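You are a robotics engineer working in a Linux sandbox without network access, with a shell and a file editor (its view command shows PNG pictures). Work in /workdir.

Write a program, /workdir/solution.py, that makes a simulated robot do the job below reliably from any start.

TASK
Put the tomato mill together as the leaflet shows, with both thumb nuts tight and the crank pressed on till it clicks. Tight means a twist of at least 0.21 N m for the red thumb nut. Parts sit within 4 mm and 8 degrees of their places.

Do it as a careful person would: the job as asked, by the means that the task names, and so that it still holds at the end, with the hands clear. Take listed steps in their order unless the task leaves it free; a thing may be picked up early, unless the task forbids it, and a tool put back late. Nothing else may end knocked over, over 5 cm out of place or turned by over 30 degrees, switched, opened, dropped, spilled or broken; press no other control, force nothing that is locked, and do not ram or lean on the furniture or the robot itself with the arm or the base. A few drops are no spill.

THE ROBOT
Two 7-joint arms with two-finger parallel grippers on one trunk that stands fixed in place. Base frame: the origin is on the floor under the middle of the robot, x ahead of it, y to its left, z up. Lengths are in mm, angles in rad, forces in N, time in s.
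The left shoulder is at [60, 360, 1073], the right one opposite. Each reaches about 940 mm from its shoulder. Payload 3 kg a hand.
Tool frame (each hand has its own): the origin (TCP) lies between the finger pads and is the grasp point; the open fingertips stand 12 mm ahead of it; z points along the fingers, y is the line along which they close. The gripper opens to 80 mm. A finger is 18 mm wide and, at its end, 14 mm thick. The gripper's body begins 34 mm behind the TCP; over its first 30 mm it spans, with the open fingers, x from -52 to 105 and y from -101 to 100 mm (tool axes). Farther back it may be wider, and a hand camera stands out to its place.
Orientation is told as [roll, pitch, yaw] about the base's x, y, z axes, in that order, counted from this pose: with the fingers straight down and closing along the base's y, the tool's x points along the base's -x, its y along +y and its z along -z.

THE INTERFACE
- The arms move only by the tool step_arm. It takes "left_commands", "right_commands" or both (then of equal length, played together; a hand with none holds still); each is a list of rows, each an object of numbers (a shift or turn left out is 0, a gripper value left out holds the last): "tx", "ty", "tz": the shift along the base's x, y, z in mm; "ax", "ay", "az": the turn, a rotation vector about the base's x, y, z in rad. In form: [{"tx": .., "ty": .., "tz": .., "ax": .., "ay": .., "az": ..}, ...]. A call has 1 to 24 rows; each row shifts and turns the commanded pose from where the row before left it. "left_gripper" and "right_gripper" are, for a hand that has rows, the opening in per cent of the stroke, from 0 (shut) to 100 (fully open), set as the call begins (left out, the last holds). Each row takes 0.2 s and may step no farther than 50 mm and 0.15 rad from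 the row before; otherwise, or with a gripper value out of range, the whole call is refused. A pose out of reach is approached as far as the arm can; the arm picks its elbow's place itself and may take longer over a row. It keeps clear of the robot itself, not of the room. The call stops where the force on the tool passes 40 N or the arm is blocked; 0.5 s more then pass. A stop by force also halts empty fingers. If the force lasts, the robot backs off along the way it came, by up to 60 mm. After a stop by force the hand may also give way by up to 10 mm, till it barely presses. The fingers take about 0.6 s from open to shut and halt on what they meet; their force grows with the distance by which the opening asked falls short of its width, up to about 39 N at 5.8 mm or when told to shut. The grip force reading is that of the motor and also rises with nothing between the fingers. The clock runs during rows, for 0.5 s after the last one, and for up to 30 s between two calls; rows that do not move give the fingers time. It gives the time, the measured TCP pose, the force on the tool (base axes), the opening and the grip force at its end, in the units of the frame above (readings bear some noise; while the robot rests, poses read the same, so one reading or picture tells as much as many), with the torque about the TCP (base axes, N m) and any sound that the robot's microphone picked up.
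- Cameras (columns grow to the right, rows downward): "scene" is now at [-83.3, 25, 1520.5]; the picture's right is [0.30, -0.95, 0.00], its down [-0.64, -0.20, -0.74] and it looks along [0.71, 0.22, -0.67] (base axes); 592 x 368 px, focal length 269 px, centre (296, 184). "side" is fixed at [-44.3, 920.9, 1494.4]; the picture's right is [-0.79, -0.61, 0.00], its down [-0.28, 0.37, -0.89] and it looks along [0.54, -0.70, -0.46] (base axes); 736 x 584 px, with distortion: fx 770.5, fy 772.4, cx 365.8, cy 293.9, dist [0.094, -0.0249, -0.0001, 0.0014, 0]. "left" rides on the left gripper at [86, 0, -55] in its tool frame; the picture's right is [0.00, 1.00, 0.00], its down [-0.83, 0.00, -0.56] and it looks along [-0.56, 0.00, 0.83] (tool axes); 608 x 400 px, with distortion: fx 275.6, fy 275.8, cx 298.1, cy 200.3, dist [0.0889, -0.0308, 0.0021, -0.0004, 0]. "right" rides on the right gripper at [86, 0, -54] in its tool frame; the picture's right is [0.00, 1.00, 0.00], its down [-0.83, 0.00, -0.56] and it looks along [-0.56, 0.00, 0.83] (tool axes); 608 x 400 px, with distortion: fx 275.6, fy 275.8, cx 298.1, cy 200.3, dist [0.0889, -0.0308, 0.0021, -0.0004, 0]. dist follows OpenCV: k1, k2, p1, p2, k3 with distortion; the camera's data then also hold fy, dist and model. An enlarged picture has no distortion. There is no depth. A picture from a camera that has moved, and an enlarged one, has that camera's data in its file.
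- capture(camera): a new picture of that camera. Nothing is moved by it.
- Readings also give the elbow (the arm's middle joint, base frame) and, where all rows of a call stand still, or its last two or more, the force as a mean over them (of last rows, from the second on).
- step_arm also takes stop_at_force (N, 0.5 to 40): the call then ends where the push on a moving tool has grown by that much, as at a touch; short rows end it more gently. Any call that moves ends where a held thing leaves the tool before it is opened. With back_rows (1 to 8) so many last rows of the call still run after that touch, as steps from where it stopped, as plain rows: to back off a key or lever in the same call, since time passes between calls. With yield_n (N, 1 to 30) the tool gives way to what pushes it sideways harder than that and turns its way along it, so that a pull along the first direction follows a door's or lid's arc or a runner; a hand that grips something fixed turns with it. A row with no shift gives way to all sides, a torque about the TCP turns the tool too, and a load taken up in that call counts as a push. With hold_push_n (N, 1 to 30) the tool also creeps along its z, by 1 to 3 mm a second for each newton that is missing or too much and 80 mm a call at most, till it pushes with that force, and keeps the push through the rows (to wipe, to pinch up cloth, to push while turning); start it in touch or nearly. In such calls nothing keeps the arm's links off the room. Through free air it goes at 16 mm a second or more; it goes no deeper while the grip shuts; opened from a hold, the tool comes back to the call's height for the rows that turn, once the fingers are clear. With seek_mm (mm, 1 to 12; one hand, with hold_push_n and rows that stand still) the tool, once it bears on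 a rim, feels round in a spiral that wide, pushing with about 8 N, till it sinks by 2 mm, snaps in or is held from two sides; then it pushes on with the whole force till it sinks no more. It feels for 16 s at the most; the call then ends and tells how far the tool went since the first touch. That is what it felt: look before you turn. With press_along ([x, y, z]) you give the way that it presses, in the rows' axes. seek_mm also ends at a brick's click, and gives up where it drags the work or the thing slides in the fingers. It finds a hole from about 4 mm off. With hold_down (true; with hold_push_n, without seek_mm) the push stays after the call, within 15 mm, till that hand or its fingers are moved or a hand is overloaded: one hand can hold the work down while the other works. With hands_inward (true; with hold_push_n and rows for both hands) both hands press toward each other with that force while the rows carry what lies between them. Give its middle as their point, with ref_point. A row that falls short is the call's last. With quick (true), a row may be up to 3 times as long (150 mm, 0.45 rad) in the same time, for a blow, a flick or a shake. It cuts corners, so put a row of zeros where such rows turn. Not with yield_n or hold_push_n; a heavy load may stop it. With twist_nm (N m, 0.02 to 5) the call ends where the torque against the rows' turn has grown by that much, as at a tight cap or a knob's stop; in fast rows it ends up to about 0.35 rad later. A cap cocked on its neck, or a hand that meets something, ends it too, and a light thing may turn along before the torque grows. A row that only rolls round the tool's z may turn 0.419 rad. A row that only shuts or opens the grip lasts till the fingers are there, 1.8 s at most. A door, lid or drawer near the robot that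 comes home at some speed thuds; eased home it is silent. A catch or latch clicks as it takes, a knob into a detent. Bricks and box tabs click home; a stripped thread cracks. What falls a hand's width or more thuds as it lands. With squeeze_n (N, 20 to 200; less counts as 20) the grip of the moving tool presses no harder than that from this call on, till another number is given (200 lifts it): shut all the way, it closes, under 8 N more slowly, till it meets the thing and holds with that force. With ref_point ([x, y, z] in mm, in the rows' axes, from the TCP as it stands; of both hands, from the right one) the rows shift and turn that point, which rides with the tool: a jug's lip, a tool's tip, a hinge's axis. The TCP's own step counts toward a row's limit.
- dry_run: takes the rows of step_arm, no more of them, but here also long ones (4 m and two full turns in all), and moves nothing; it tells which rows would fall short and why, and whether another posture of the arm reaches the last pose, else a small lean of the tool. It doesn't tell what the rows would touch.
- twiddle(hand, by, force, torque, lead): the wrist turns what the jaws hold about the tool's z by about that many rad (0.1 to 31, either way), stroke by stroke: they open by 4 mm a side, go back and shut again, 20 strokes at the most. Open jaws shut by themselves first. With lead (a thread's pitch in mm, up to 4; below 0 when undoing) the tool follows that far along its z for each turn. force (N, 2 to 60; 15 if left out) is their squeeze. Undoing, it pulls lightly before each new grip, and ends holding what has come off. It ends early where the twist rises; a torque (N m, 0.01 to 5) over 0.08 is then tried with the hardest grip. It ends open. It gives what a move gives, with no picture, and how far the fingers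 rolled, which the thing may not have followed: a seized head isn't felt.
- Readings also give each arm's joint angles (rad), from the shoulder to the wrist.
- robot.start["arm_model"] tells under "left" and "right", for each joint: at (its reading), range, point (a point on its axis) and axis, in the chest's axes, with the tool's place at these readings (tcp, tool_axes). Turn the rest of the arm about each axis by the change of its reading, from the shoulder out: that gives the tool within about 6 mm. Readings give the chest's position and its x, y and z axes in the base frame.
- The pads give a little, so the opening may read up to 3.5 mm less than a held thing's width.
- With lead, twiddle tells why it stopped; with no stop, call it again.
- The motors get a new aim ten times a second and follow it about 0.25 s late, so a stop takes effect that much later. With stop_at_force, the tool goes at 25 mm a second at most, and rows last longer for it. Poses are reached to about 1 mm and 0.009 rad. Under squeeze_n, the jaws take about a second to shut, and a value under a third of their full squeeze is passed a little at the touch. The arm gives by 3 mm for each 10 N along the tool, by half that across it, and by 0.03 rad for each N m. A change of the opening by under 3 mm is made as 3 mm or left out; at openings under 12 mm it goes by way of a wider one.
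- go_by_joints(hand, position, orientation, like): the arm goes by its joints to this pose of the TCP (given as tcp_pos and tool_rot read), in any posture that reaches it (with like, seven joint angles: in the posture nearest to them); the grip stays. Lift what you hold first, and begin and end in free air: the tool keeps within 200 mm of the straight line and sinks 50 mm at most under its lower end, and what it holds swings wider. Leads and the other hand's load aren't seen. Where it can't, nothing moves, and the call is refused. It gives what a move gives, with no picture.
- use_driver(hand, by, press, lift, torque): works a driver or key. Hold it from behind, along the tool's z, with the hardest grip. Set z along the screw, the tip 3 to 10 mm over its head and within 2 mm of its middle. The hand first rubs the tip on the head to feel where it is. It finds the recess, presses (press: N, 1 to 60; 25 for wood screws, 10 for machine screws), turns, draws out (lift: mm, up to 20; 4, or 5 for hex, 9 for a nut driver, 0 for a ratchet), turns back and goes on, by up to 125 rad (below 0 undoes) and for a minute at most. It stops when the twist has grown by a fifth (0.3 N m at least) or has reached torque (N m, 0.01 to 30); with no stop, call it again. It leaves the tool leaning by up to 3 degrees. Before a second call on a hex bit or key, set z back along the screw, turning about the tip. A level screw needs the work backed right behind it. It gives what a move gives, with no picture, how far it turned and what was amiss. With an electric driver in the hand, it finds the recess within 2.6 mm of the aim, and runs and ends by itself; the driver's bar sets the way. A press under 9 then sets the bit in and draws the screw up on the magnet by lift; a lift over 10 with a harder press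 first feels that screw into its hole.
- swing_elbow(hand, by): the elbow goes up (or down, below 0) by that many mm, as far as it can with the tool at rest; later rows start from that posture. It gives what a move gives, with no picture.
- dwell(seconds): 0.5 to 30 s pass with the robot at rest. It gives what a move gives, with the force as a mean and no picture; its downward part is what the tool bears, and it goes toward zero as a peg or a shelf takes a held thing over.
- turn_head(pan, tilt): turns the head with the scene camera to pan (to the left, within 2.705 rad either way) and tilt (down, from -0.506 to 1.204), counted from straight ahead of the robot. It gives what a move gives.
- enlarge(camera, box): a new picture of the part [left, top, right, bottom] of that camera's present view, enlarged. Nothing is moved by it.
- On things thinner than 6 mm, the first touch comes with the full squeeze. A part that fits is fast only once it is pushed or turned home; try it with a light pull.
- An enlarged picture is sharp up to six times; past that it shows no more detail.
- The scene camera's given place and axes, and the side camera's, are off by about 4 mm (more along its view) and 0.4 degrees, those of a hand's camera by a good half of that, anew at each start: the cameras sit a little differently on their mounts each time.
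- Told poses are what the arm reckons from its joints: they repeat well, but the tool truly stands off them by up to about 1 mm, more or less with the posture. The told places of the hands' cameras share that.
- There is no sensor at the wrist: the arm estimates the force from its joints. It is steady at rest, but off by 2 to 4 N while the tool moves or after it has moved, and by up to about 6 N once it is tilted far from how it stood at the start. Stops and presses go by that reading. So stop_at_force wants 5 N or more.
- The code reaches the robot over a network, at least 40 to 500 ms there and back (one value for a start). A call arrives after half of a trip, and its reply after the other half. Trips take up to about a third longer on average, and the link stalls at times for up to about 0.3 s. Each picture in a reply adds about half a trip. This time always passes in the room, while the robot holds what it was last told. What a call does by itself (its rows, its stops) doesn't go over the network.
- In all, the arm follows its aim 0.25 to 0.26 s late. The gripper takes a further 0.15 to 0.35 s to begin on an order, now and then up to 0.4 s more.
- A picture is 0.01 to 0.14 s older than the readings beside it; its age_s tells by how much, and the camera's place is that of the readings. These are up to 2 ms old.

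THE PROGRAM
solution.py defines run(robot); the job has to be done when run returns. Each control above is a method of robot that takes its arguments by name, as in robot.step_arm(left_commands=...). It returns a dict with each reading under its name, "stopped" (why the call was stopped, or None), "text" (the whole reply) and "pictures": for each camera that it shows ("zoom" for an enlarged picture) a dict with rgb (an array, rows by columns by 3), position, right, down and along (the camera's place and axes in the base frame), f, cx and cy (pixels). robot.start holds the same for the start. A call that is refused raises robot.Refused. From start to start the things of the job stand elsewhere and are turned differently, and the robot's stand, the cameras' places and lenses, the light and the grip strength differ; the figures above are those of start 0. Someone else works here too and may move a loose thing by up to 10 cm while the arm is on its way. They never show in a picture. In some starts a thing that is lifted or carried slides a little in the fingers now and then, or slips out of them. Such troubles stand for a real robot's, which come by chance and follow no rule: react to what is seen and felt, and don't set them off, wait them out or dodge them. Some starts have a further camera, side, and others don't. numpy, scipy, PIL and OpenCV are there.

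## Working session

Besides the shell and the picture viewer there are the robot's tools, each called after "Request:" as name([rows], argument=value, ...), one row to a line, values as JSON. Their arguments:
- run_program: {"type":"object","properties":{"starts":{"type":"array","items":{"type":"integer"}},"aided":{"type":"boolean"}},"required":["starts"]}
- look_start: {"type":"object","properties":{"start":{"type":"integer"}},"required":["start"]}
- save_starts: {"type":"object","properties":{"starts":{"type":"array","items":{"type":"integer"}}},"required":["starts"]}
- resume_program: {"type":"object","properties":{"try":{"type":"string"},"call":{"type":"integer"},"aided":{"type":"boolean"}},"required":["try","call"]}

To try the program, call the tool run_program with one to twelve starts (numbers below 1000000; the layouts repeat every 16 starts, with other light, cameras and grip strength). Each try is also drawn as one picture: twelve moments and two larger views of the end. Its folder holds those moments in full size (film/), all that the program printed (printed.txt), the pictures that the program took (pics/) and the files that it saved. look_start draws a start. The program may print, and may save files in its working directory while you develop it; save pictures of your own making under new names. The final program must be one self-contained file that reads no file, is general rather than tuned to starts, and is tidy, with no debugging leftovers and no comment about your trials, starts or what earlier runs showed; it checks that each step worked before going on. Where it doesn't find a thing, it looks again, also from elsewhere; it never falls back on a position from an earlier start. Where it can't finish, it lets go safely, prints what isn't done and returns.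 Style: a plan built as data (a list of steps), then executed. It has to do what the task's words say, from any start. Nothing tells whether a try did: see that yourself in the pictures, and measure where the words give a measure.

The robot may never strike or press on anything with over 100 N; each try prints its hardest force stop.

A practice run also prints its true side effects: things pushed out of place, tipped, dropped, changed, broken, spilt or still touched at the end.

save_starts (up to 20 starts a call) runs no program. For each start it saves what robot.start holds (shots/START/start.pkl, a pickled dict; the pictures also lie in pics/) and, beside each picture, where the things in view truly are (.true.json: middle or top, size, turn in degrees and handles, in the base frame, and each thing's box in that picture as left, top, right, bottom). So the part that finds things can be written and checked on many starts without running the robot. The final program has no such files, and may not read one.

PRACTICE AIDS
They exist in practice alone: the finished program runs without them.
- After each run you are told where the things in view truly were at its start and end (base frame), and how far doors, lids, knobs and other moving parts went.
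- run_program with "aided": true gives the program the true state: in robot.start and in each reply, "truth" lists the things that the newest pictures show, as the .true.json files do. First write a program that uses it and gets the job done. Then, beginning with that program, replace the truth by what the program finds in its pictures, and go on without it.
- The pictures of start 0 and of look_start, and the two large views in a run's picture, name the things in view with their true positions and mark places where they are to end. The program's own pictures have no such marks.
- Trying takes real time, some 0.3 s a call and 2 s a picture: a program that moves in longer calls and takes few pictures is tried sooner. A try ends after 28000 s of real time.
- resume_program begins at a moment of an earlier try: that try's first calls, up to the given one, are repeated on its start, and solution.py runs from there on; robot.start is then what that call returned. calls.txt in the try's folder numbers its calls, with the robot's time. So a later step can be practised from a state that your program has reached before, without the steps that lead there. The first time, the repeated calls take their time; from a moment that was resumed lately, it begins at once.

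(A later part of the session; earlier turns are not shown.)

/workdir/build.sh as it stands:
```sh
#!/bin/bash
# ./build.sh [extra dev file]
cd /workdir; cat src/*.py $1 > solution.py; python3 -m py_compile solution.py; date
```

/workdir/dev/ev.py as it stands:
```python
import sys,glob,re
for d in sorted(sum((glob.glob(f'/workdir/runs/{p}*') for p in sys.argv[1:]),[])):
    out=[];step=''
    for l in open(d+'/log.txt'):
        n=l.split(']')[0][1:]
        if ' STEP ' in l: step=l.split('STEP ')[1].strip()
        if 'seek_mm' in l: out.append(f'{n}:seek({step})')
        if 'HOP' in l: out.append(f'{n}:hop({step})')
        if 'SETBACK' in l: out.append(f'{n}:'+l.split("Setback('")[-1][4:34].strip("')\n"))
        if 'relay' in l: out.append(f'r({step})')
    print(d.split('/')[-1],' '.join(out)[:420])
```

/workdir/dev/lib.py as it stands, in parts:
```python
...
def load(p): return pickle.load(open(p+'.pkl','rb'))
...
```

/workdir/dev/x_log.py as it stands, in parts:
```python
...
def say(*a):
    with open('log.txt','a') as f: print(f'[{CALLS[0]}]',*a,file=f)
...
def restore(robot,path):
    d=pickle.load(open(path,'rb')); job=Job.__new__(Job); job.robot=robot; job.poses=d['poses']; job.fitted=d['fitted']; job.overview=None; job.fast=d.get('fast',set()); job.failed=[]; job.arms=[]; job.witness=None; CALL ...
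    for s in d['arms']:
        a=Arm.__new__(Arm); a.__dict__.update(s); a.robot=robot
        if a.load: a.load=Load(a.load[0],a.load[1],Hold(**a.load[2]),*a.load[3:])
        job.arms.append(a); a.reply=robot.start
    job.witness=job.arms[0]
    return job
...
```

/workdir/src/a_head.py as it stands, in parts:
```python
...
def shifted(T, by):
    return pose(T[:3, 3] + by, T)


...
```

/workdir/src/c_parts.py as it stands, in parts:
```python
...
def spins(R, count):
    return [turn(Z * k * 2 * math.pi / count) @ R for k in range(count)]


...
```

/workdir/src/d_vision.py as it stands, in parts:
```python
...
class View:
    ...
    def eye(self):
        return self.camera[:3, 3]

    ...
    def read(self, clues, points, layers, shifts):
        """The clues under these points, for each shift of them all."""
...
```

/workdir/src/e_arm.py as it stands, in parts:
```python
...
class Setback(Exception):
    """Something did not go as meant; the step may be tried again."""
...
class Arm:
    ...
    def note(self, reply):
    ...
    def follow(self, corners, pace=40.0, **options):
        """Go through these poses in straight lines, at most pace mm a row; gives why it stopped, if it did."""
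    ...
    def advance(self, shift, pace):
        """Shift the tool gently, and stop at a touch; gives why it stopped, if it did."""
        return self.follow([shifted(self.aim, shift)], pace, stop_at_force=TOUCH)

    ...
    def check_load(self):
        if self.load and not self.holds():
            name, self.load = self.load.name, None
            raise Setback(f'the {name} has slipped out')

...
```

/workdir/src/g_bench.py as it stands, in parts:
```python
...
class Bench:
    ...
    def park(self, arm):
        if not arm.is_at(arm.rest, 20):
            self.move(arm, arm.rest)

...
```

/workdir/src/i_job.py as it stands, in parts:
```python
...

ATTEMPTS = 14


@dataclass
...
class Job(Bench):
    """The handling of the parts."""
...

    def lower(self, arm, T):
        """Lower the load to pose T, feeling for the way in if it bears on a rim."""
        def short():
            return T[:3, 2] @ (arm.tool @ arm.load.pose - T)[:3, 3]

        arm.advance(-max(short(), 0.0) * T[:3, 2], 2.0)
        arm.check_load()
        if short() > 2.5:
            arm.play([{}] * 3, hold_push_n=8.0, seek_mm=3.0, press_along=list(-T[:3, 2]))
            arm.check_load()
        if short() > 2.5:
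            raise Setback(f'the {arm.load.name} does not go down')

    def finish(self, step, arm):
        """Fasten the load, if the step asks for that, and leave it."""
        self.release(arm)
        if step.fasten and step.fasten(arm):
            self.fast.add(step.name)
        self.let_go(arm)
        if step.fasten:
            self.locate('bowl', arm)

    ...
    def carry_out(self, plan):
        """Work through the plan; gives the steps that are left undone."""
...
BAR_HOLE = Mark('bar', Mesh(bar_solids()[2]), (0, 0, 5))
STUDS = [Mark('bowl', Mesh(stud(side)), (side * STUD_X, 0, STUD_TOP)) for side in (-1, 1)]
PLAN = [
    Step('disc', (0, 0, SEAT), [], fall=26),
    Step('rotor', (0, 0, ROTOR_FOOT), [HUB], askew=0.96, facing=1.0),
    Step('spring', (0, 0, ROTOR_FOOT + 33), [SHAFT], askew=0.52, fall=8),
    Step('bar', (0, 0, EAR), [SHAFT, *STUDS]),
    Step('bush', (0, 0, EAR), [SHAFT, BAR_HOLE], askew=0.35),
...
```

Request:
run_program(starts=[24,25,26,43,28,29,30,31])

```text
start 24: the program ran to its end; ended at 1596 s after 881 calls; force stops 0; side effects: none; picture: runs/033_start24/film.png
truly, at the start (base frame, mm): tomato mill bowl middle [545.0, 42.0, 829.0], turned -90.0 degrees; sieve disc middle [385.0, 275.0, 763.0], turned -27.0 degrees; mill rotor middle [694.0, 260.0, 798.0], turned 76.0 degrees; short spring middle [688.0, 369.0, 771.0], turned -14.0 degrees; cross bar middle [641.0, -257.0, 764.0], turned -90.0 degrees; bearing bush middle [391.0, 378.0, 761.0], turned 9.0 degrees; red thumb nut middle [450.0, -297.0, 762.0], turned -15.0 degrees; red thumb nut middle [531.0, -266.0, 762.0], turned -34.0 degrees; mill crank middle [430.0, -221.0, 767.0], turned -55.0 degrees; grey prep board middle [539.0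, 42.0, 754.0], turned -90.0 degrees; leaflet middle [865.0, -293.0, 873.0], turned -90.0 degrees
truly, at the end (base frame, mm): tomato mill bowl middle [542.0, 40.0, 829.0], turned -91.0 degrees; sieve disc middle [571.0, 40.0, 825.0], turned -72.0 degrees; mill rotor middle [571.0, 39.0, 871.0], turned -93.0 degrees; short spring middle [570.0, 39.0, 871.0], turned -105.0 degrees; cross bar middle [571.0, 40.0, 891.0], turned -91.0 degrees; bearing bush middle [571.0, 40.0, 896.0], turned 23.0 degrees; red thumb nut middle [574.0, 150.0, 902.0], turned -79.0 degrees; red thumb nut middle [568.0, -70.0, 902.0], turned -137.0 degrees; mill crank middle [570.0, 6.0, 928.0], turned -92.0 degrees
The mill is put together.
end cpu 162 MB 257

start 25: the program ran to its end; ended at 1366 s after 745 calls; force stops 0; side effects: none; picture: runs/033_start25/film.png
truly, at the start (base frame, mm): tomato mill bowl middle [525.0, 47.0, 829.0], turned 175.0 degrees; sieve disc middle [491.0, 307.0, 763.0], turned -168.0 degrees; mill rotor middle [697.0, 415.0, 802.0], turned -23.0 degrees; short spring middle [498.0, 411.0, 771.0], turned -64.0 degrees; cross bar middle [677.0, -270.0, 764.0], turned -90.0 degrees; bearing bush middle [687.0, 287.0, 761.0], turned -59.0 degrees; red thumb nut middle [529.0, -338.0, 762.0], turned -102.0 degrees; red thumb nut middle [468.0, -296.0, 762.0], turned 129.0 degrees; mill crank middle [536.0, -194.0, 767.0], turned -36.0 degrees; leaflet middle [946.0, -237.0, 873.0], turned -78.0 degrees; grey prep board middle [579.0, 30.0, 754.0], turned -90.0 degrees
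truly, at the end (base frame, mm): tomato mill bowl middle [523.0, 45.0, 829.0], turned 177.0 degrees; sieve disc middle [522.0, 16.0, 825.0], turned 130.0 degrees; mill rotor middle [520.0, 15.0, 871.0], turned -178.0 degrees; short spring middle [519.0, 15.0, 871.0], turned 100.0 degrees; cross bar middle [522.0, 16.0, 891.0], turned -3.0 degrees; bearing bush middle [521.0, 15.0, 897.0], turned -116.0 degrees; red thumb nut middle [631.0, 9.0, 902.0], turned 46.0 degrees; red thumb nut middle [412.0, 23.0, 902.0], turned 110.0 degrees; mill crank middle [487.0, 14.0, 927.0], turned -178.0 degrees
The mill is put together.
end cpu 120 MB 247

start 26: the program ran to its end; ended at 1536 s after 748 calls; force stops 0; side effects: none; picture: runs/033_start26/film.png
truly, at the start (base frame, mm): tomato mill bowl middle [533.0, -29.0, 829.0], turned -88.0 degrees; sieve disc middle [383.0, 347.0, 763.0], turned -74.0 degrees; mill rotor middle [699.0, 269.0, 794.0], turned -125.0 degrees; short spring middle [637.0, 369.0, 771.0], turned 59.0 degrees; cross bar middle [636.0, -327.0, 764.0], turned -88.0 degrees; bearing bush middle [635.0, 133.0, 761.0], turned -177.0 degrees; red thumb nut middle [507.0, -204.0, 762.0], turned -117.0 degrees; red thumb nut middle [554.0, -405.0, 762.0], turned -101.0 degrees; mill crank middle [475.0, -324.0, 767.0], turned 43.0 degrees; grey prep board middle [527.0, -30.0, 754.0], turned -88.0 degrees
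truly, at the end (base frame, mm): tomato mill bowl middle [533.0, -31.0, 829.0], turned -89.0 degrees; sieve disc middle [562.0, -29.0, 825.0], turned -133.0 degrees; mill rotor middle [562.0, -31.0, 871.0], turned -88.0 degrees; short spring middle [563.0, -30.0, 872.0], turned -31.0 degrees; cross bar middle [563.0, -30.0, 891.0], turned -89.0 degrees; bearing bush middle [561.0, -31.0, 896.0], turned -154.0 degrees; red thumb nut middle [561.0, 80.0, 902.0], turned 118.0 degrees; red thumb nut middle [563.0, -140.0, 902.0], turned 6.0 degrees; mill crank middle [562.0, -65.0, 927.0], turned -89.0 degrees
The mill is put together.
end cpu 121 MB 259

start 43: the program ran to its end; ended at 1473 s after 742 calls; force stops 0; side effects: none; picture: runs/033_start43/film.png
truly, at the start (base frame, mm): tomato mill bowl middle [492.0, -31.0, 829.0], turned -91.0 degrees; sieve disc middle [346.0, 247.0, 763.0], turned 94.0 degrees; mill rotor middle [690.0, 355.0, 786.0], turned 85.0 degrees; short spring middle [369.0, 148.0, 771.0], turned 122.0 degrees; cross bar middle [581.0, -333.0, 764.0], turned -91.0 degrees; bearing bush middle [538.0, 385.0, 761.0], turned 175.0 degrees; red thumb nut middle [464.0, -202.0, 762.0], turned 63.0 degrees; red thumb nut middle [456.0, -295.0, 762.0], turned -14.0 degrees; mill crank middle [489.0, -404.0, 767.0], turned 155.0 degrees; leaflet middle [833.0, -260.0, 873.0], turned -93.0 degrees; grey prep board middle [486.0, -31.0, 754.0], turned -91.0 degrees
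truly, at the end (base frame, mm): tomato mill bowl middle [489.0, -31.0, 829.0], turned -93.0 degrees; sieve disc middle [519.0, -32.0, 825.0], turned -29.0 degrees; mill rotor middle [518.0, -34.0, 872.0], turned -92.0 degrees; short spring middle [518.0, -35.0, 871.0], turned 122.0 degrees; cross bar middle [518.0, -33.0, 891.0], turned -92.0 degrees; bearing bush middle [518.0, -34.0, 897.0], turned -97.0 degrees; red thumb nut middle [513.0, -142.0, 902.0], turned 48.0 degrees; red thumb nut middle [523.0, 78.0, 902.0], turned -141.0 degrees; mill crank middle [517.0, -68.0, 927.0], turned -91.0 degrees
The mill is put together.
end cpu 121 MB 260

start 28: the program ran to its end; ended at 1639 s after 787 calls; force stops 0; side effects: none; picture: runs/033_start28/film.png
truly, at the start (base frame, mm): tomato mill bowl middle [501.0, 30.0, 829.0], turned -90.0 degrees; sieve disc middle [394.0, 410.0, 763.0], turned 13.0 degrees; mill rotor middle [395.0, 275.0, 800.0], turned -108.0 degrees; short spring middle [528.0, 432.0, 771.0], turned 42.0 degrees; cross bar middle [595.0, -270.0, 764.0], turned -90.0 degrees; bearing bush middle [587.0, 199.0, 761.0], turned -36.0 degrees; red thumb nut middle [324.0, -82.0, 752.0], turned -22.0 degrees; red thumb nut middle [504.0, -334.0, 762.0], turned 8.0 degrees; mill crank middle [366.0, -275.0, 767.0], turned -177.0 degrees; grey prep board middle [495.0, 30.0, 754.0], turned -90.0 degrees; leaflet middle [859.0, -231.0, 873.0], turned -101.0 degrees
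truly, at the end (base frame, mm): tomato mill bowl middle [499.0, 31.0, 829.0], turned -94.0 degrees; sieve disc middle [529.0, 29.0, 825.0], turned -8.0 degrees; mill rotor middle [527.0, 27.0, 871.0], turned -96.0 degrees; short spring middle [527.0, 27.0, 871.0], turned 16.0 degrees; cross bar middle [528.0, 29.0, 891.0], turned -94.0 degrees; bearing bush middle [527.0, 28.0, 897.0], turned 19.0 degrees; red thumb nut middle [521.0, -81.0, 902.0], turned 56.0 degrees; red thumb nut middle [536.0, 138.0, 902.0], turned -136.0 degrees; mill crank middle [524.0, -6.0, 927.0], turned -95.0 degrees
The mill is put together.
end cpu 131 MB 260

start 29: the program ran to its end; ended at 1722 s after 1004 calls; force stops 0; side effects: none; picture: runs/033_start29/film.png
truly, at the start (base frame, mm): tomato mill bowl middle [551.0, -20.0, 829.0], turned -90.0 degrees; sieve disc middle [399.0, 282.0, 763.0], turned 63.0 degrees; mill rotor middle [710.0, 337.0, 797.0], turned -162.0 degrees; short spring middle [584.0, 390.0, 771.0], turned -141.0 degrees; cross bar middle [645.0, -320.0, 764.0], turned -90.0 degrees; bearing bush middle [344.0, 165.0, 747.0], turned -177.0 degrees; red thumb nut middle [573.0, -210.0, 762.0], turned 135.0 degrees; red thumb nut middle [387.0, -199.0, 762.0], turned -171.0 degrees; mill crank middle [466.0, -370.0, 767.0], turned -54.0 degrees
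truly, at the end (base frame, mm): tomato mill bowl middle [551.0, -20.0, 829.0], turned -90.0 degrees; sieve disc middle [579.0, -20.0, 825.0], turned -57.0 degrees; mill rotor middle [579.0, -22.0, 871.0], turned -92.0 degrees; short spring middle [580.0, -20.0, 872.0], turned -90.0 degrees; cross bar middle [579.0, -21.0, 891.0], turned -90.0 degrees; bearing bush middle [579.0, -22.0, 896.0], turned 25.0 degrees; red thumb nut middle [579.0, -130.0, 902.0], turned 63.0 degrees; red thumb nut middle [580.0, 90.0, 902.0], turned 40.0 degrees; mill crank middle [580.0, -55.0, 927.0], turned -90.0 degrees
The mill is put together.
end cpu 158 MB 257

start 30: the program ran to its end; ended at 1868 s after 1064 calls; force stops 0; side effects: none; picture: runs/033_start30/film.png
truly, at the start (base frame, mm): tomato mill bowl middle [637.0, -74.0, 829.0], turned -89.0 degrees; sieve disc middle [547.0, 149.0, 763.0], turned 3.0 degrees; mill rotor middle [682.0, 314.0, 801.0], turned -44.0 degrees; short spring middle [641.0, 83.0, 771.0], turned -139.0 degrees; cross bar middle [738.0, -372.0, 764.0], turned -89.0 degrees; bearing bush middle [506.0, 333.0, 761.0], turned 65.0 degrees; red thumb nut middle [483.0, -249.0, 762.0], turned 105.0 degrees; red thumb nut middle [662.0, -406.0, 762.0], turned 137.0 degrees; mill crank middle [667.0, -322.0, 767.0], turned 26.0 degrees; grey prep board middle [631.0, -75.0, 754.0], turned -89.0 degrees
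truly, at the end (base frame, mm): tomato mill bowl middle [634.0, -74.0, 829.0], turned -89.0 degrees; sieve disc middle [663.0, -72.0, 825.0], turned 109.0 degrees; mill rotor middle [663.0, -74.0, 871.0], turned -90.0 degrees; short spring middle [664.0, -73.0, 872.0], turned -77.0 degrees; cross bar middle [663.0, -73.0, 891.0], turned -89.0 degrees; bearing bush middle [663.0, -75.0, 896.0], turned 158.0 degrees; red thumb nut middle [662.0, 36.0, 902.0], turned 15.0 degrees; red thumb nut middle [664.0, -184.0, 902.0], turned 4.0 degrees; mill crank middle [662.0, -108.0, 927.0], turned -90.0 degrees
crank: the crank has slipped out
crank: the crank has slipped out
crank: the crank has slipped out
crank: the crank has turned in the hand
The mill is put together.
end cpu 199 MB 250

start 31: the program ran to its end; ended at 1590 s after 824 calls; force stops 0; side effects: none; picture: runs/033_start31/film.png
truly, at the start (base frame, mm): tomato mill bowl middle [580.0, 10.0, 829.0], turned 92.0 degrees; sieve disc middle [526.0, 323.0, 763.0], turned -96.0 degrees; mill rotor middle [743.0, 393.0, 800.0], turned 49.0 degrees; short spring middle [489.0, 433.0, 771.0], turned 30.0 degrees; cross bar middle [695.0, -270.0, 764.0], turned -90.0 degrees; bearing bush middle [390.0, 287.0, 747.0], turned -134.0 degrees; red thumb nut middle [575.0, -362.0, 762.0], turned -72.0 degrees; red thumb nut middle [577.0, -250.0, 762.0], turned -19.0 degrees; mill crank middle [505.0, -191.0, 767.0], turned 41.0 degrees; grey prep board middle [595.0, 30.0, 754.0], turned -90.0 degrees
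truly, at the end (base frame, mm): tomato mill bowl middle [579.0, 9.0, 829.0], turned 92.0 degrees; sieve disc middle [551.0, 8.0, 825.0], turned -67.0 degrees; mill rotor middle [550.0, 9.0, 872.0], turned 92.0 degrees; short spring middle [551.0, 9.0, 872.0], turned -1.0 degrees; cross bar middle [549.0, 8.0, 891.0], turned -88.0 degrees; bearing bush middle [549.0, 8.0, 896.0], turned 24.0 degrees; red thumb nut middle [546.0, 118.0, 902.0], turned 159.0 degrees; red thumb nut middle [553.0, -102.0, 902.0], turned 50.0 degrees; mill crank middle [519.0, 24.0, 927.0], turned 153.0 degrees
The mill is put together.
end cpu 132 MB 245
```

```bash
cd /workdir; python3 dev/ev.py 033; grep -h FITTED runs/033*/log.txt | awk '{$1="";print}' | sort | cut -c1-70 | awk '{printf "%s | ", $0; if (NR%3==0) print ""}' | sed 's/ FITTED//g; s/ yaw [-0-9.]*//g'; grep -h proof runs/033*/log.txt | cut -c1-200
```

```text
033_start24 r(crank)
033_start25 r(crank)
033_start26 r(crank)
033_start28 r(crank)
033_start29 r(bush) r(bush) 725:seek(bush) r(crank)
033_start30 r(crank) 668:crank has slipped out 757:crank has slipped out r(crank) 868:crank has slipped out r(crank) 983:crank has turned in the hand
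033_start31 r(bush) r(bush) r(bush) r(crank)
033_start43 r(crank)
 bar [ 0.1 -0.4 0.8] tilt 0.0 |  bar [ 0.3 -0.4 1.2] tilt 0.1 |  bar [ 0.5 -0.4 0.7] tilt 0.2 | 
 bar [ 1.2 -0.5 0.5] tilt 0.2 |  bar [-0.2 0.4 -0. ] tilt 0.1 |  bar [-0.5 0.3 0.9] tilt 0.1 | 
 bar [0. 0.1 0.1] tilt 0.1 |  bar [0.9 0.3 0.7] tilt 0.1 |  bush [ 0.1 -0.3 0.2] tilt 0.3 | 
 bush [ 0.2 -0.1 0.1] tilt 0.2 |  bush [ 0.2 -0.3 0.5] tilt 0.1 |  bush [-0.2 0.1 0.5] tilt 0.2 | 
 bush [-0.3 0.6 0.2] tilt 0.2 |  bush [-0.4 0.5 0. ] tilt 0.2 |  bush [-1.4 0.7 0.9] tilt 0.2 | 
 bush [0.5 0. 0.4] tilt 0.2 |  crank [ 1.4 -0.1 1.2] tilt 3.7 |  crank [ 1.4 1.6 -0.8] tilt 0.2 | 
 crank [ 1.6 -1.9 1. ] tilt 2.8 |  crank [ 1.7 -0.2 1.5] tilt 0.2 |  crank [ 1.8 -1.2 1.5] tilt 2.5 | 
 crank [ 2.2 -0.6 1.4] tilt 2.5 |  crank [ 2.4 -0.5 1.7] tilt 2.8 |  crank [1.7 0.2 0.2] tilt 3.4 | 
 disc [ 0.1 -0.8 -0.6] tilt 0.2 |  disc [ 0.1 -1. -1.7] tilt 0.2 |  disc [ 0.2 -0.2 -1.3] tilt 0.1 | 
 disc [ 0.4 -0.1 -1.6] tilt 0.1 |  disc [-0.3 0.3 -1.4] tilt 0.1 |  disc [-0.3 0.5 -1.1] tilt 0.1 | 
 disc [-0.3 0.6 -1.4] tilt 0.1 |  disc [-0.8 0.6 -1.2] tilt 0.1 |  first nut [ 0.2 -0.2 0.9] tilt 0.3 | 
 first nut [ 0.7 -0.1 1. ] tilt 0.1 |  first nut [-0.1 -0.2 1.8] tilt 0.4 |  first nut [0.3 0. 1. ] tilt 0.3 | 
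 first nut [0.4 0.4 0.4] tilt 0.1 |  first nut [0.5 0.1 0.4] tilt 0.3 |  first nut [0.6 0.2 0.5] tilt 0.2 | 
 first nut [0.7 0.1 1.1] tilt 0.1 |  rotor [ 0.3 -0.8 1. ] tilt 0.1 |  rotor [ 0.5 -0.2 0.3] tilt 0.0 | 
 rotor [-0. 0.1 1.2] tilt 0.1 |  rotor [-0.1 0.2 0.6] tilt 0.1 |  rotor [-0.2 0.9 0.7] tilt 0.1 | 
 rotor [-0.8 -0.7 0.6] tilt 0.1 |  rotor [-1.1 1. 0.7] tilt 0.1 |  rotor [-1.3 0.5 0.9] tilt 0.0 | 
 second nut [ 0.4 -0.2 1.5] tilt 0.1 |  second nut [ 0.5 -0.4 0.1] tilt 0.1 |  second nut [-0. -0.8 1.1] tilt 0.1 | 
 second nut [-0. 0. 1.] tilt 0.1 |  second nut [-0.1 -0.2 1.2] tilt 0.3 |  second nut [-0.1 -0.4 0.6] tilt 0.2 | 
 second nut [-0.2 -0. 0.8] tilt 0.1 |  second nut [-0.8 -0.3 0.9] tilt 0.3 |  spring [ 0.4 -0.1 0. ] tilt 0.2 | 
 spring [ 0.4 0.5 -0.5] tilt 0.2 |  spring [-0.1 0.2 0.3] tilt 0.1 |  spring [-0.5 0. 0. ] tilt 0.0 | 
 spring [-0.5 0. 0.1] tilt 0.2 |  spring [-0.5 0.5 0. ] tilt 0.1 |  spring [-0.6 0.1 0.3] tilt 0.1 | 
 spring [-0.7 -0.3 0.1] tilt 0.1 | [688]    proof 0.315 [-0.04, -0.15, -0.11, -0.09, -0.07, -0.03] [0.06, -0.12, -0.15, 0.14, 0.18, 0.16, 0.21, 0.12, 0.17, 0.16, 0.25, 0.36]
[776]    proof 0.364 [-0.12, -0.11, -0.1, -0.07, -0.07, -0.05] [0.01, -0.07, -0.21, -0.11, 0.23, 0.03, 0.09, 0.31, 0.35, 0.36]
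[550]    proof 0.386 [-0.08, 0.0, 0.28, 0.2, 0.13, 0.1] [0.29, 0.17, 0.09, 0.07, 0.24, 0.32, 0.33, 0.3, 0.16, 0.17, 0.24, 0.32, 0.4, 0.6, 0.65]
[641]    proof 0.31 [-0.18, -0.03, -0.02, -0.02, -0.03, 0.08] [0.27, 0.14, 0.08, 0.03, -0.13, -0.06, 0.01, 0.04, 0.14, 0.22, 0.32, 0.43]
[554]    proof 0.329 [0.04, 0.09, 0.0, -0.02, -0.04, 0.0] [0.04, 0.39, 0.3, 0.06, 0.17, 0.17, 0.38, 0.21, 0.42, 0.35]
[641]    proof 0.329 [0.21, 0.27, 0.18, 0.13, 0.1, 0.03] [0.19, 0.37, -0.08, 0.14, 0.25, 0.23, 0.12, 0.4, 0.21, 0.31, 0.53, 0.58, 0.51]
[568]    proof 0.237 [-0.03, 0.0, -0.03, -0.04, -0.03, -0.02] [0.16, 0.07, 0.01, 0.25, 0.09, 0.09, 0.03, -0.17, 0.2, 0.1, 0.34, 0.27, 0.22, 0.25, 0.19, 0.19]
[583]    proof 0.322 [-0.09, -0.08, -0.1, -0.13, -0.1, -0.08] [0.13, 0.04, 0.18, 0.4, 0.28]
[679]    proof 0.324 [0.16, 0.14, 0.04, 0.09, -0.0, 0.03] [0.25, 0.27, 0.07, -0.02, 0.22, 0.26, 0.28, 0.36, 0.26, 0.31, 0.29, 0.31, 0.49, 0.2, 0.48, 0.43]
[805]    proof 0.307 [-0.15, -0.13, -0.12, -0.1, 0.02, 0.08] [0.04, -0.07, -0.14, -0.01, -0.04, 0.22, -0.03, 0.2, 0.14, 0.14, 0.48]
[898]    proof 0.352 [-0.04, 0.07, 0.03, -0.03, 0.01, -0.02] [0.06, 0.08, -0.1, -0.06, -0.04, 0.12, 0.17, 0.24, 0.09, 0.02, 0.45, 0.34, 0.33, 0.3]
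[543]    proof 0.32 [0.06, 0.11, 0.06, 0.12, 0.01, 0.09] [0.15, 0.39, 0.15, 0.12, 0.26, 0.35, 0.38, 0.31, 0.4, 0.49]
[632]    proof 0.332 [0.11, 0.23, 0.02, 0.13, 0.06, 0.17] [0.31, 0.18, 0.28, 0.06, 0.17, 0.48, 0.4, 0.29, 0.36, 0.25, 0.53, 0.42, 0.38, 0.48]
[627]    proof 0.342 [0.13, 0.04, 0.1, 0.09, 0.05, 0.16] [0.21, 0.19, 0.24, 0.19, 0.12, 0.38, 0.31, 0.38, 0.5, 0.56]
[714]    proof 0.329 [0.04, 0.1, 0.15, 0.1, 0.25, 0.19] [0.42, 0.23, 0.11, 0.13, 0.23, 0.54, 0.49, 0.37, 0.47]
[554]    proof 0.308 [-0.18, -0.28, -0.08, -0.01, -0.01, -0.03] [0.16, 0.13, -0.21, -0.14, 0.1, 0.02, 0.17, 0.06, 0.02, 0.14, 0.01, 0.36, 0.13, 0.07, 0.29]
[643]    proof 0.328 [-0.19, -0.07, 0.06, 0.01, -0.16, 0.0] [-0.09, -0.14, -0.13, -0.08, 0.01, 0.06, 0.19, -0.03, 0.48, 0.13, 0.19, 0.28]
```

View /workdir/runs/033_start30/film.png

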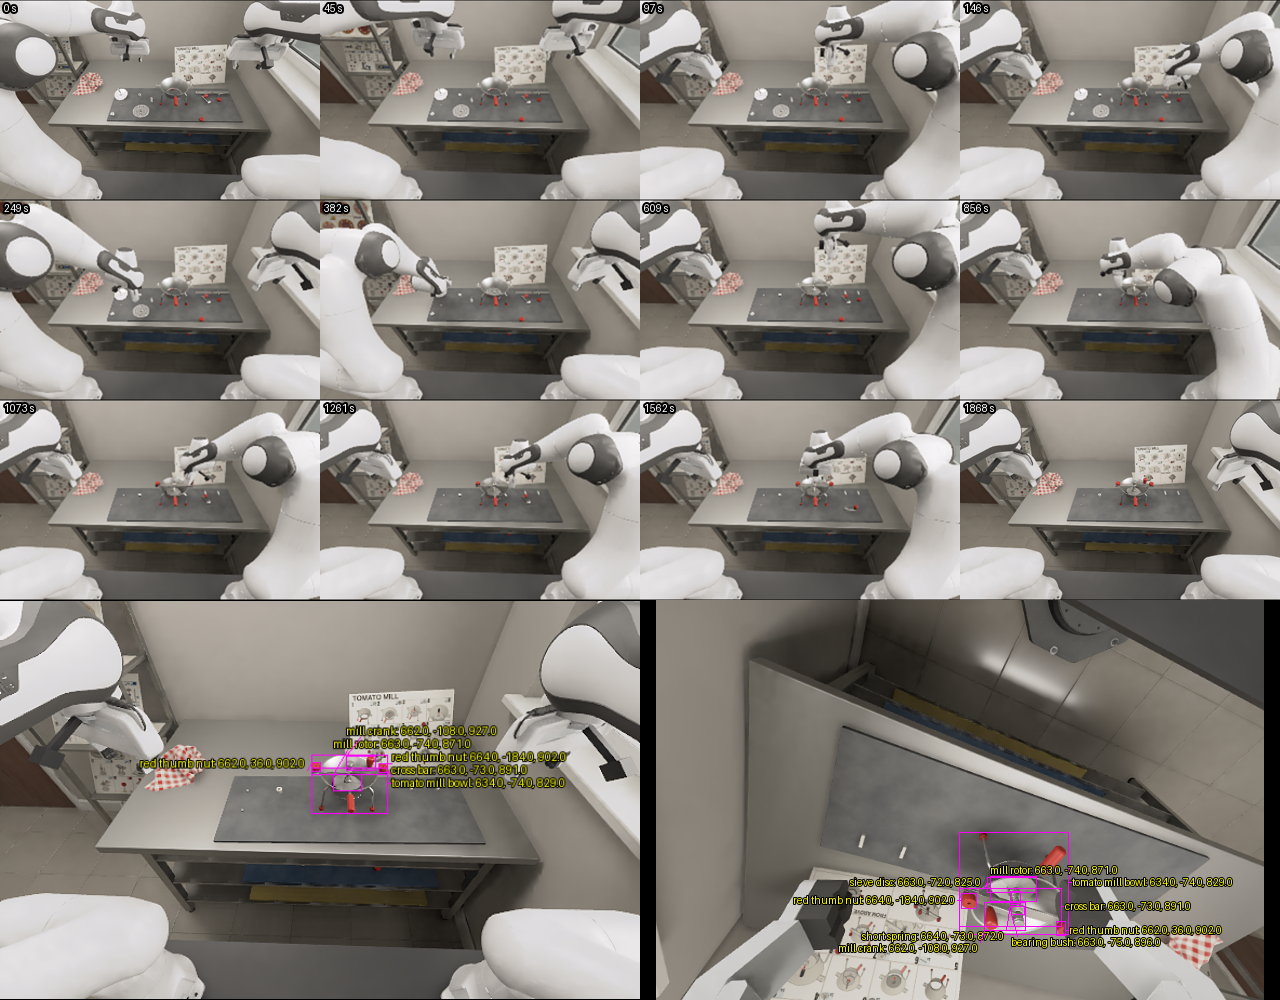

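```bash
cd /workdir && sed -n '/STEP crank/,$p' runs/033_start30/log.txt | grep -v "mark \|id .* bowl" | cut -c1-210; sed -n '/STEP crank/,$p' runs/033_start31/log.txt | grep MOVE
```

```text
[647] STEP crank
[654]   id 0.69 crank [ 629.3 -315.9  764.9] tilt 82.5 yaw 26.0
[654] MOVE crank right c4.3 ask 35 [ 701. -319.  769.] lean 48u yaw -64 -> relay t0 [ 542. -325.  788.] lean 35d yaw 90 1.6s
[658]    confirm 0.74 n1 d [-0.23 -0.44 -0.39] r [-0.12  0.12 -0.24]
[668]    * go_by_joints [] right [609.4, -318.6, 1012.3] F [0.2, -0.2, 1.1] M [0.0, 0.04, 0.11] gap 0.0 {'stopped': 'the held thing left the tool; the commanded pose is now the measured one', 'heard': 'thud', '
[668] SETBACK Setback('the crank has slipped out')
[675] STEP crank
[725]   id 0.71 crank [ 652.2 -315.4  754.6] tilt 0.0 yaw -169.7
[725] MOVE crank right c0.0 ask 0 [ 652. -315.  769.] lean 0 yaw 10 -> FIT [664. -73. 920.] lean 0 yaw 91 0.2s
[741]    TOP rotor [663.22 -73.43 921.7 ] d [-0.75 -0.39 -0.55]
[747]    confirm 0.78 n1 d [-0.04 -0.24 -0.02] r [ 0.07 -0.35 -0.04]
[757]    * go_by_joints [] right [671.4, -206.4, 980.0] F [2.6, 1.6, 0.7] M [-0.15, 0.25, -0.07] gap 0.0 {'stopped': 'the held thing left the tool; the commanded pose is now the measured one', 'heard': 'thud', 
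[757] SETBACK Setback('the crank has slipped out')
[764] STEP crank
[813]   id 0.72 crank [ 699.1 -188.5  754.7] tilt 0.0 yaw -136.3
[813] MOVE crank right c2.9 ask 20 [ 654. -232.  789.] lean 20d yaw 75 -> relay t0 [ 571. -355.  788.] lean 20d yaw 120 9.6s
[819]    confirm 0.59 n1 d [0.56 0.02 0.11] r [ 0.22 -0.03  0.11]
[831]    release crank [217.1 -93.3  -1. ] tilt 0.2 yaw -1.9 F [0.7 0.5 3.3] gap 23.7
[833] STEP crank
[840]   id 0.69 crank [ 574.1 -291.8  754.6] tilt 0.0 yaw -91.5
[840] MOVE crank right c0.0 ask 0 [ 574. -292.  769.] lean 0 yaw 88 -> FIT [664. -73. 920.] lean 0 yaw 91 0.3s
[856]    TOP rotor [663.18 -73.37 921.82] d [-0.84 -0.6  -0.61]
[862]    confirm 0.77 n1 d [-0.07  0.16  0.05] r [ 0.37 -0.02 -0.03]
[868]    * go_by_joints [] right [619.9, -216.5, 985.4] F [2.9, 3.5, -0.2] M [-0.44, 0.22, 0.1] gap 0.0 {'stopped': 'the held thing left the tool; the commanded pose is now the measured one', 'heard': 'thud', '
[868] SETBACK Setback('the crank has slipped out')
[875] STEP crank
[925]   id 0.69 crank [ 617.3 -226.5  754.7] tilt 0.0 yaw -99.3
[925] MOVE crank right c2.0 ask 0 [ 607. -289.  789.] lean 0 yaw 60 -> relay t0 [ 583. -353.  788.] lean 0 yaw 90 3.7s
[929]    confirm 0.70 n1 d [ 0.18  0.13 -0.26] r [ 0.2  -0.52  0.17]
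[939]    release crank [ 219.5 -105.4   -0.8] tilt 0.3 yaw 20.0 F [1.1 0.3 0.9] gap 23.7
[941] STEP crank
[948]   id 0.69 crank [ 560.4 -294.   754.8] tilt 0.0 yaw -68.8
[948] MOVE crank right c0.0 ask 0 [ 560. -294.  769.] lean 0 yaw 111 -> FIT [664. -73. 920.] lean 0 yaw 91 0.4s
[964]    TOP rotor [663.12 -73.51 921.89] d [-0.94 -0.69 -0.53]
[970]    confirm 0.78 n1 d [ 0.17 -0.09 -0.19] r [0.28 0.08 0.04]
[983]    sight_load 0.37 n1 d [ 0.5  -0.47 -0.88] r [-0.21  0.39 -0.88]
[983]    sight_load 0.66 n1 d [ 0.06 -0.13  0.07] r [ 0.   -6.    0.03]
[983] SETBACK Setback('the crank has turned in the hand')
[987]    release crank [233.6 -66.1  -0.9] tilt 0.2 yaw -60.6 F [1.1 0.8 3.7] gap 21.7
[997] STEP crank
[1004]   id 0.67 crank [ 600.4 -307.9  754.6] tilt 0.0 yaw -149.7
[1004] MOVE crank right c0.0 ask 0 [ 600. -308.  769.] lean 0 yaw 30 -> FIT [664. -73. 920.] lean 0 yaw 91 0.3s
[1020]    TOP rotor [663.11 -73.46 921.62] d [-0.72 -0.55 -1.27]
[1026]    confirm 0.75 n1 d [ 0.05  0.05 -0.06] r [ 0.12 -0.32  0.02]
[1039]    sight_load 0.68 n1 d [-0.27 -0.15 -0.28] r [ 0.3  -0.57 -0.14]
[1039]    sight_load 0.68 n1 d [-0.27 -0.16 -0.3 ] r [ 0.31 -0.58 -0.14]
[1041]    confirm 0.74 n1 d [ 0.09  0.21 -0.4 ] r [-0.01  0.01  0.  ]
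[1047]    release crank [  0.4  -0.1 152.1] tilt 0.1 yaw -0.1 F [3.7 0.6 3.8] gap 21.7
[1048]    * step_arm ['hold_push_n'] right [664.0, -72.9, 920.0] F [-1.6, -0.1, 24.9] M [-0.26, 0.39, 0.17] gap 21.7 {'stopped': None, 'heard': 'snap'}
[1057] STEP crank
[1063]   id 0.69 crank [663.9 -74.7 907.3] tilt 3.7 yaw -89.9
[1063] FITTED crank [ 1.4 -0.1  1.2] tilt 3.7 yaw -0.5
[737] MOVE crank right c3.8 ask 35 [ 536. -180.  771.] lean 47u yaw -48 -> relay t0 [ 518. -306.  789.] lean 35d yaw 150 1.0s
[764] MOVE crank right c2.3 ask 0 [ 548. -252.  768.] lean 0 yaw 58 -> FIT [550.   8. 919.] lean 0 yaw -28 0.3s
```

```bash
cd /workdir && for d in runs/02[6-9]* runs/03[0-3]*; do if grep -q "left the tool" $d/all.txt 2>/dev/null; then echo $d $(grep -m1 " bowl \[" $d/log.txt | sed 's/.*bowl//'); grep -B3 "left the tool" $d/all.txt | cut -c1-110 | sed 's/{[^}]*}//' ; grep "slipped" $d/log.txt | cut -c1-70; fi; done
```

```text
runs/026_start9 [525.6 18.4 754.4] tilt 0.3 yaw 175.3
601 step_arm right 5 [0 0 0]  [555.0, -222.5, 769.0] [0.003, 0.82, -2.195] F [-1.3, 0.7,
602 step_arm right 4 [ 0.  0. 30.]  [554.8, -222.9, 799.2] [0.005, 0.82, -2.195] F [-1.0, 1.4, -0.7] gap 23.
603 step_arm right 5 [  0.    0.  175.6]  [554.9, -223.0, 975.0] [0.003, 0.82, -2.195] F [-0.9, 1.4, -1.4] g
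604 go_by_joints right 0 [0 0 0]  [543.7, -214.9, 983.2] [0.002, -0.016, 0.67] F [0.8, 2.2, 1.6] gap 0.0 sto
[604] SETBACK Setback('the crank has slipped out')
runs/030_start18 [629.7 -20.2 755.4] tilt 0.2 yaw -89.9
136 step_arm left 8 [ -0.  -0. -22.]  [474.9, 354.2, 775.7] [-0.005, -0.005, -0.003] F [
137 step_arm left 5 [0 0 0]  [474.7, 354.2, 775.7] [-0.005, -0.005, -0.003] F [-0.7, 0.4,
138 step_arm left 4 [ 0.  0. 30.]  [474.4, 354.4, 805.6] [-0.005, -0.005, -0.003] F [-0.6, 0.7, -1.7] gap 21
139 step_arm left 5 [  0.    0.  182.8]  [474.5, 354.0, 918.0] [-0.005, -0.005, -0.003] F [0.2, 0.7, -1.9] g
--
283 step_arm left 1 [-0.3 -0.2 -0.1]  [644.5, 137.9, 811.8] [0.002, -0.442, -1.838] F [-0.6, 1.2, 0.5] gap 3
284 step_arm left 8 [ -2.4  -9.  -19.9]  [641.9, 128.8, 791.6] [0.002, -0.44, -1.838] F 
285 step_arm left 5 [0 0 0]  [642.0, 128.9, 791.5] [0.002, -0.44, -1.838] F [-0.4, 1.1, 0
286 step_arm left 4 [ 3.3 12.3 27.1]  [645.5, 141.8, 818.2] [0.002, -0.44, -1.838] F [0.3, -0.7, -0.6] gap 0
--
393 step_arm right 8 [  0.   0. -22.]  [695.0, -319.3, 771.6] [0.002, 0.002, 1.573] F [0
394 step_arm right 5 [0 0 0]  [694.9, -319.2, 771.6] [0.002, 0.002, 1.573] F [0.9, 1.6, 
395 step_arm right 4 [ 0.  0. 30.]  [695.2, -319.3, 801.3] [0.002, 0.002, 1.573] F [-1.3, 1.1, -2.1] gap 25.
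396 step_arm right 5 [  0.    0.  176.3]  [695.1, -319.3, 979.0] [0.0, 0.002, 1.573] F [0.3, 1.1, 0.7] gap 0
[139] SETBACK Setback('the disc has slipped out')
[286] SETBACK Setback('the spring has slipped out')
[396] SETBACK Setback('the bar has slipped out')
runs/030_start21 [587.6 -85. 750. ] tilt 5.1 yaw 177.0
693 step_arm right 5 [0 0 0]  [582.9, -311.3, 767.7] [0.009, -0.002, 2.59] F [-0.1, 2.0,
694 step_arm right 4 [ 0.  0. 30.]  [582.8, -310.9, 797.7] [0.009, -0.004, 2.592] F [-0.9, 1.7, -2.9] gap 21
695 step_arm right 5 [  0.    0.  181.7]  [583.1, -311.8, 979.3] [0.009, -0.004, 2.59] F [1.0, 1.5, -1.6] ga
696 go_by_joints right 0 [0 0 0]  [591.1, -242.7, 980.4] [-0.01, -0.024, 1.805] F [-0.1, 2.3, 0.0] gap 0.0 e
[696] SETBACK Setback('the crank has slipped out')
runs/033_start30 [666.6 -73.2 755.7] tilt 0.1 yaw -88.6
665 step_arm right 5 [0 0 0]  [700.9, -318.7, 769.4] [0.002, 0.831, -1.11] F [2.9, 1.1, 
666 step_arm right 4 [ 0.  0. 30.]  [700.1, -319.4, 797.8] [0.0, 0.829, -1.11] F [1.8, -1.2, -2.5] gap 23.7 
667 step_arm right 6 [  0.    0.  200.6]  [699.9, -319.5, 998.8] [-0.002, 0.829, -1.112] F [2.2, 0.0, -0.5] 
668 go_by_joints right 0 [0 0 0]  [609.4, -318.6, 1012.3] [0.007, -0.164, 0.722] F [0.2, -0.2, 1.1] gap 0.0 
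--
754 step_arm right 5 [0 0 0]  [652.1, -315.7, 768.6] [-0.002, 0.0, 0.18] F [2.3, 2.0, 1.
755 step_arm right 4 [ 0.  0. 30.]  [651.8, -315.5, 798.8] [-0.002, 0.0, 0.18] F [1.1, -0.8, 0.4] gap 21.7 e
756 step_arm right 5 [  0.    0.  180.4]  [651.7, -315.9, 979.1] [-0.002, 0.0, 0.18] F [1.8, 1.0, -1.9] gap 
757 go_by_joints right 0 [0 0 0]  [671.4, -206.4, 980.0] [-0.002, 0.007, 0.822] F [2.6, 1.6, 0.7] gap 0.0 el
--
865 step_arm right 5 [0 0 0]  [574.6, -292.0, 769.3] [0.002, 0.002, 1.544] F [1.8, 0.5, 
866 step_arm right 4 [ 0.  0. 30.]  [573.7, -291.9, 799.1] [0.002, 0.0, 1.544] F [1.9, 0.1, -0.5] gap 21.7 e
867 step_arm right 5 [  0.   0. 181.]  [573.4, -292.5, 979.8] [0.004, 0.0, 1.544] F [0.7, 2.1, -1.2] gap 21.
868 go_by_joints right 0 [0 0 0]  [619.9, -216.5, 985.4] [0.009, 0.007, 1.564] F [2.9, 3.5, -0.2] gap 0.0 el
[668] SETBACK Setback('the crank has slipped out')
[757] SETBACK Setback('the crank has slipped out')
[868] SETBACK Setback('the crank has slipped out')
```

```bash
cd /workdir && grep " bowl \[\|SETBACK\|MOVE\|\* " runs/030_start18/log.txt | grep -v twiddle | cut -c1-170
```

```text
[37]   id 0.82 bowl [629.7 -20.2 755.4] tilt 0.2 yaw -89.9
[50]   cal 5 [ 0.13  0.1  -0.04] [0.32 0.14 0.18] bowl [629.4 -21.2 754.3] tilt 0.2 yaw -90.1
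[63]   cal 5 [ 0.08 -0.02 -0.04] [-0.03  0.33 -0.05] bowl [629.7 -19.9 753.9] tilt 0.1 yaw -89.9
[121] MOVE disc left c1.6 ask 0 [475. 353. 775.] lean 0 yaw -0 -> FIT [630. -20. 859.] lean 0 yaw -41 0.8s
[126]   id 0.81 bowl [629.3 -21.4 754. ] tilt 0.3 yaw -90.2
[139]    * step_arm [] left [474.5, 354.0, 918.0] F [0.2, 0.7, -1.9] M [0.02, 0.08, 0.1] gap 0.0 {'stopped': 'the held thing left the tool; the commanded pose is now the 
[139] SETBACK Setback('the disc has slipped out')
[145]   id 0.82 bowl [629.2 -21.6 753.8] tilt 0.3 yaw -90.2
[173] MOVE disc left c1.6 ask 0 [476. 352. 775.] lean 0 yaw -30 -> FIT [630. -22. 857.] lean 0 yaw -47 0.9s
[178]   id 0.82 bowl [629.1 -21.4 753.9] tilt 0.3 yaw -90.2
[214] MOVE rotor left c0.2 ask 0 [770. 254. 821.] lean 10u yaw -79 -> FIT [630. -21. 901.] lean 0 yaw -171 1.5s
[219]   id 0.77 bowl [629.  -21.7 754. ] tilt 0.4 yaw -90.2
[249]    * step_arm ['stop_at_force'] left [630.3, -21.3, 914.1] F [-0.7, -0.4, -0.1] M [0.1, -0.06, 0.2] gap 7.8 {'stopped': 'the force on the tool changed by as much as
[250]    * step_arm ['hold_push_n', 'seek_mm'] left [630.3, -18.2, 902.1] F [-0.3, 1.0, 0.3] M [-0.01, -0.02, 0.12] gap 7.8 {'stopped': 'it sank and bears again, or is he
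[262] MOVE spring left c1.5 ask 25 [642. 130. 791.] lean 25d yaw -105 -> FIT [630. -21. 891.] lean 25d yaw 17 9.5s
[267]   id 0.76 bowl [628.9 -21.4 753.9] tilt 0.4 yaw -90.2
[286]    * step_arm [] left [645.5, 141.8, 818.2] F [0.3, -0.7, -0.6] M [0.14, 0.03, 0.1] gap 0.0 {'stopped': 'the held thing left the tool; the commanded pose is now the
[286] SETBACK Setback('the spring has slipped out')
[292]   id 0.75 bowl [628.8 -21.3 754.1] tilt 0.4 yaw -90.2
[322] MOVE spring left c1.2 ask 20 [644. 138. 791.] lean 20d yaw -105 -> FIT [630. -21. 893.] lean 20d yaw -19 6.1s
[327]   id 0.75 bowl [628.8 -21.2 754. ] tilt 0.4 yaw -90.2
[367] MOVE bar right c0.0 ask 0 [ 695. -320.  771.] lean 0 yaw 90 -> FIT [630. -21. 897.] lean 0 yaw 90 0.0s
[371]   id 0.81 bowl [629.5 -19.5 753.6] tilt 0.3 yaw -89.8
[382]    TOP bowl [630.46  90.71 905.03] d [0.63 0.44 0.12]
[382]    TOP bowl [ 630.35 -130.53  905.12] d [-0.3  -0.41  0.8 ]
[396]    * step_arm [] right [695.1, -319.3, 979.0] F [0.3, 1.1, 0.7] M [-0.06, -0.14, -0.14] gap 0.0 {'stopped': 'the held thing left the tool; the commanded pose is now
[396] SETBACK Setback('the bar has slipped out')
[401]   id 0.80 bowl [629.6 -19.5 753.7] tilt 0.3 yaw -89.8
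[429] MOVE bar right c0.1 ask 0 [ 693. -321.  771.] lean 0 yaw -90 -> FIT [630. -20. 897.] lean 0 yaw 90 0.1s
[434]   id 0.81 bowl [629.7 -19.5 753.5] tilt 0.3 yaw -89.8
[445]    TOP bowl [630.44  90.44 905.12] d [0.55 0.28 0.26]
[445]    TOP bowl [ 630.55 -130.51  905.19] d [-0.15 -0.27  1.07]
[485] MOVE bush left c0.1 ask 0 [722. 349. 772.] lean 0 yaw -75 -> FIT [630. -20. 906.] lean 0 yaw -81 0.3s
[490]   id 0.73 bowl [628.9 -21.2 754.1] tilt 0.4 yaw -90.2
[534] MOVE first nut right c0.4 ask 0 [ 564. -358.  769.] lean 0 yaw 165 -> FIT [630.  89. 909.] lean 0 yaw -38 0.4s
[539]   id 0.81 bowl [629.6 -19.5 753.5] tilt 0.3 yaw -89.8
[546]    TOP bowl [630.12  89.82 905.32] d [ 0.29 -0.33  0.41]
[600]   id 0.83 bowl [629.8 -17.3 753.6] tilt 0.3 yaw -90.1
[609] MOVE second nut right c0.0 ask 0 [ 547. -296.  769.] lean 0 yaw 165 -> FIT [ 630. -128.  908.] lean 0 yaw 64 0.4s
[614]   id 0.82 bowl [629.7 -17.5 753.5] tilt 0.3 yaw -90.1
[620]    TOP bowl [ 629.99 -128.01  905.26] d [-0.15  0.27  1.22]
[640]    * step_arm ['stop_at_force'] right [629.9, -128.3, 920.2] F [-0.5, 1.0, 0.1] M [-0.09, -0.05, -0.22] gap 28.5 {'stopped': 'the force on the tool changed by as mu
[641]    * step_arm ['hold_push_n', 'seek_mm'] right [626.1, -136.1, 916.0] F [8.3, 4.9, 6.7] M [-0.07, -0.08, -0.4] gap 28.5 {'stopped': None, 'the right tool went since
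[674]   id 0.69 bowl [648.4 -36.1 753.7] tilt 0.2 yaw -106.3
[683] MOVE crank right c5.6 ask 45 [ 395. -261.  760.] lean 49u yaw 103 -> relay t10 [ 516. -326.  790.] lean 35d yaw 150 0.8s
[694]    * step_arm ['stop_at_force'] right [516.1, -324.3, 791.8] F [0.6, 2.7, 0.3] M [-0.05, -0.21, 0.16] gap 23.8 {'stopped': 'the force on the tool changed by as much
[701] MOVE crank right c0.4 ask 0 [ 558. -278.  767.] lean 0 yaw 48 -> FIT [649. -36. 919.] lean 0 yaw 74 0.3s
[706]   id 0.83 bowl [648.3 -35.9 753.3] tilt 0.3 yaw -106.3
[737]    * step_arm ['hold_push_n'] right [651.5, -35.1, 919.7] F [-6.3, -1.4, 24.9] M [-0.25, -0.1, -0.06] gap 21.8 {'stopped': None, 'heard': 'snap'}
[744]   id 0.82 bowl [648.6 -36.1 753.6] tilt 0.2 yaw -106.3
```

```bash
cd /workdir && python3 - <<'E'
p='src/i_job.py'; s=open(p).read()
a=s.index("    def lower(self, arm, T):"); b=s.index("    def finish(self, step, arm):")
s=s[:a]+'''    def lower(self, arm, T):
        """Lower the load to pose T; while it bears on a rim, lift it and try again a little to one side."""
        def short():
            return up @ (arm.tool @ arm.load.pose - T)[:3, 3]

        up, start = T[:3, 2], arm.aim
        for hop in HOPS:
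            if hop.any():
                lifted = shifted(arm.aim, 2.5 * up)
                arm.follow([lifted, shifted(start, hop + up * (up @ (lifted - start)[:3, 3]))], 2.5)
            arm.advance(-max(short(), 0.0) * up, 2.0)
            arm.check_load()
            if short() < 2.5:
                return
        raise Setback(f'the {arm.load.name} does not go down')

'''+s[b:]
s=s.replace("ATTEMPTS = 14\n","ATTEMPTS = 14\nHOPS = [radius * R @ X for radius, count in ((0.0, 1), (1.2, 5), (2.3, 8)) for R in spins(np.eye(3), count)]\n")
open(p,'w').write(s)
E
cat > /tmp/x.py <<'E'
_st2=sighted_top; RNG=np.random.default_rng(3)
def sighted_top(mark,T,views):
    p=_st2(mark,T,views)
    if mark in STUDS and JOB[0]=='bar': return p+(1.2,1.0,0)
    a=RNG.uniform(0,6.28); e=np.array([math.cos(a),math.sin(a),0])*(2.3 if mark is not BAR_HOLE else 1.6); say('   BIAS',e); return p+e
_at=Job.attempt
def attempt(self,step): JOB[0]=step.name; return _at(self,step)
Job.attempt=attempt
def _run(robot):
    job=restore(robot,sorted(__import__('glob').glob('/workdir/runs/033_start26/cp_*_rotor.pkl'))[0])
    r=robot.dwell(seconds=0.5)
    for a in job.arms: a.note(r); a.aim=a.tool
    print([s.name for s in job.carry_out(PLAN[1:])])
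    for a in job.arms: job.park(a)
E
ls runs/033_start26/cp_*; cat dev/x_log.py /tmp/x.py > /tmp/y.py; ./build.sh /tmp/y.py
```

```text
runs/033_start26/cp_173_disc.pkl
runs/033_start26/cp_213_disc.pkl
runs/033_start26/cp_220_rotor.pkl
runs/033_start26/cp_270_rotor.pkl
runs/033_start26/cp_277_spring.pkl
runs/033_start26/cp_330_spring.pkl
runs/033_start26/cp_337_bar.pkl
runs/033_start26/cp_400_bar.pkl
runs/033_start26/cp_408_bush.pkl
runs/033_start26/cp_474_bush.pkl
runs/033_start26/cp_481_first_nut.pkl
runs/033_start26/cp_564_first_nut.pkl
runs/033_start26/cp_570_second_nut.pkl
runs/033_start26/cp_650_second_nut.pkl
runs/033_start26/cp_656_crank.pkl
runs/033_start26/cp_681_crank.pkl
runs/033_start26/cp_741_crank.pkl
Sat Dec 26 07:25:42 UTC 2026
```

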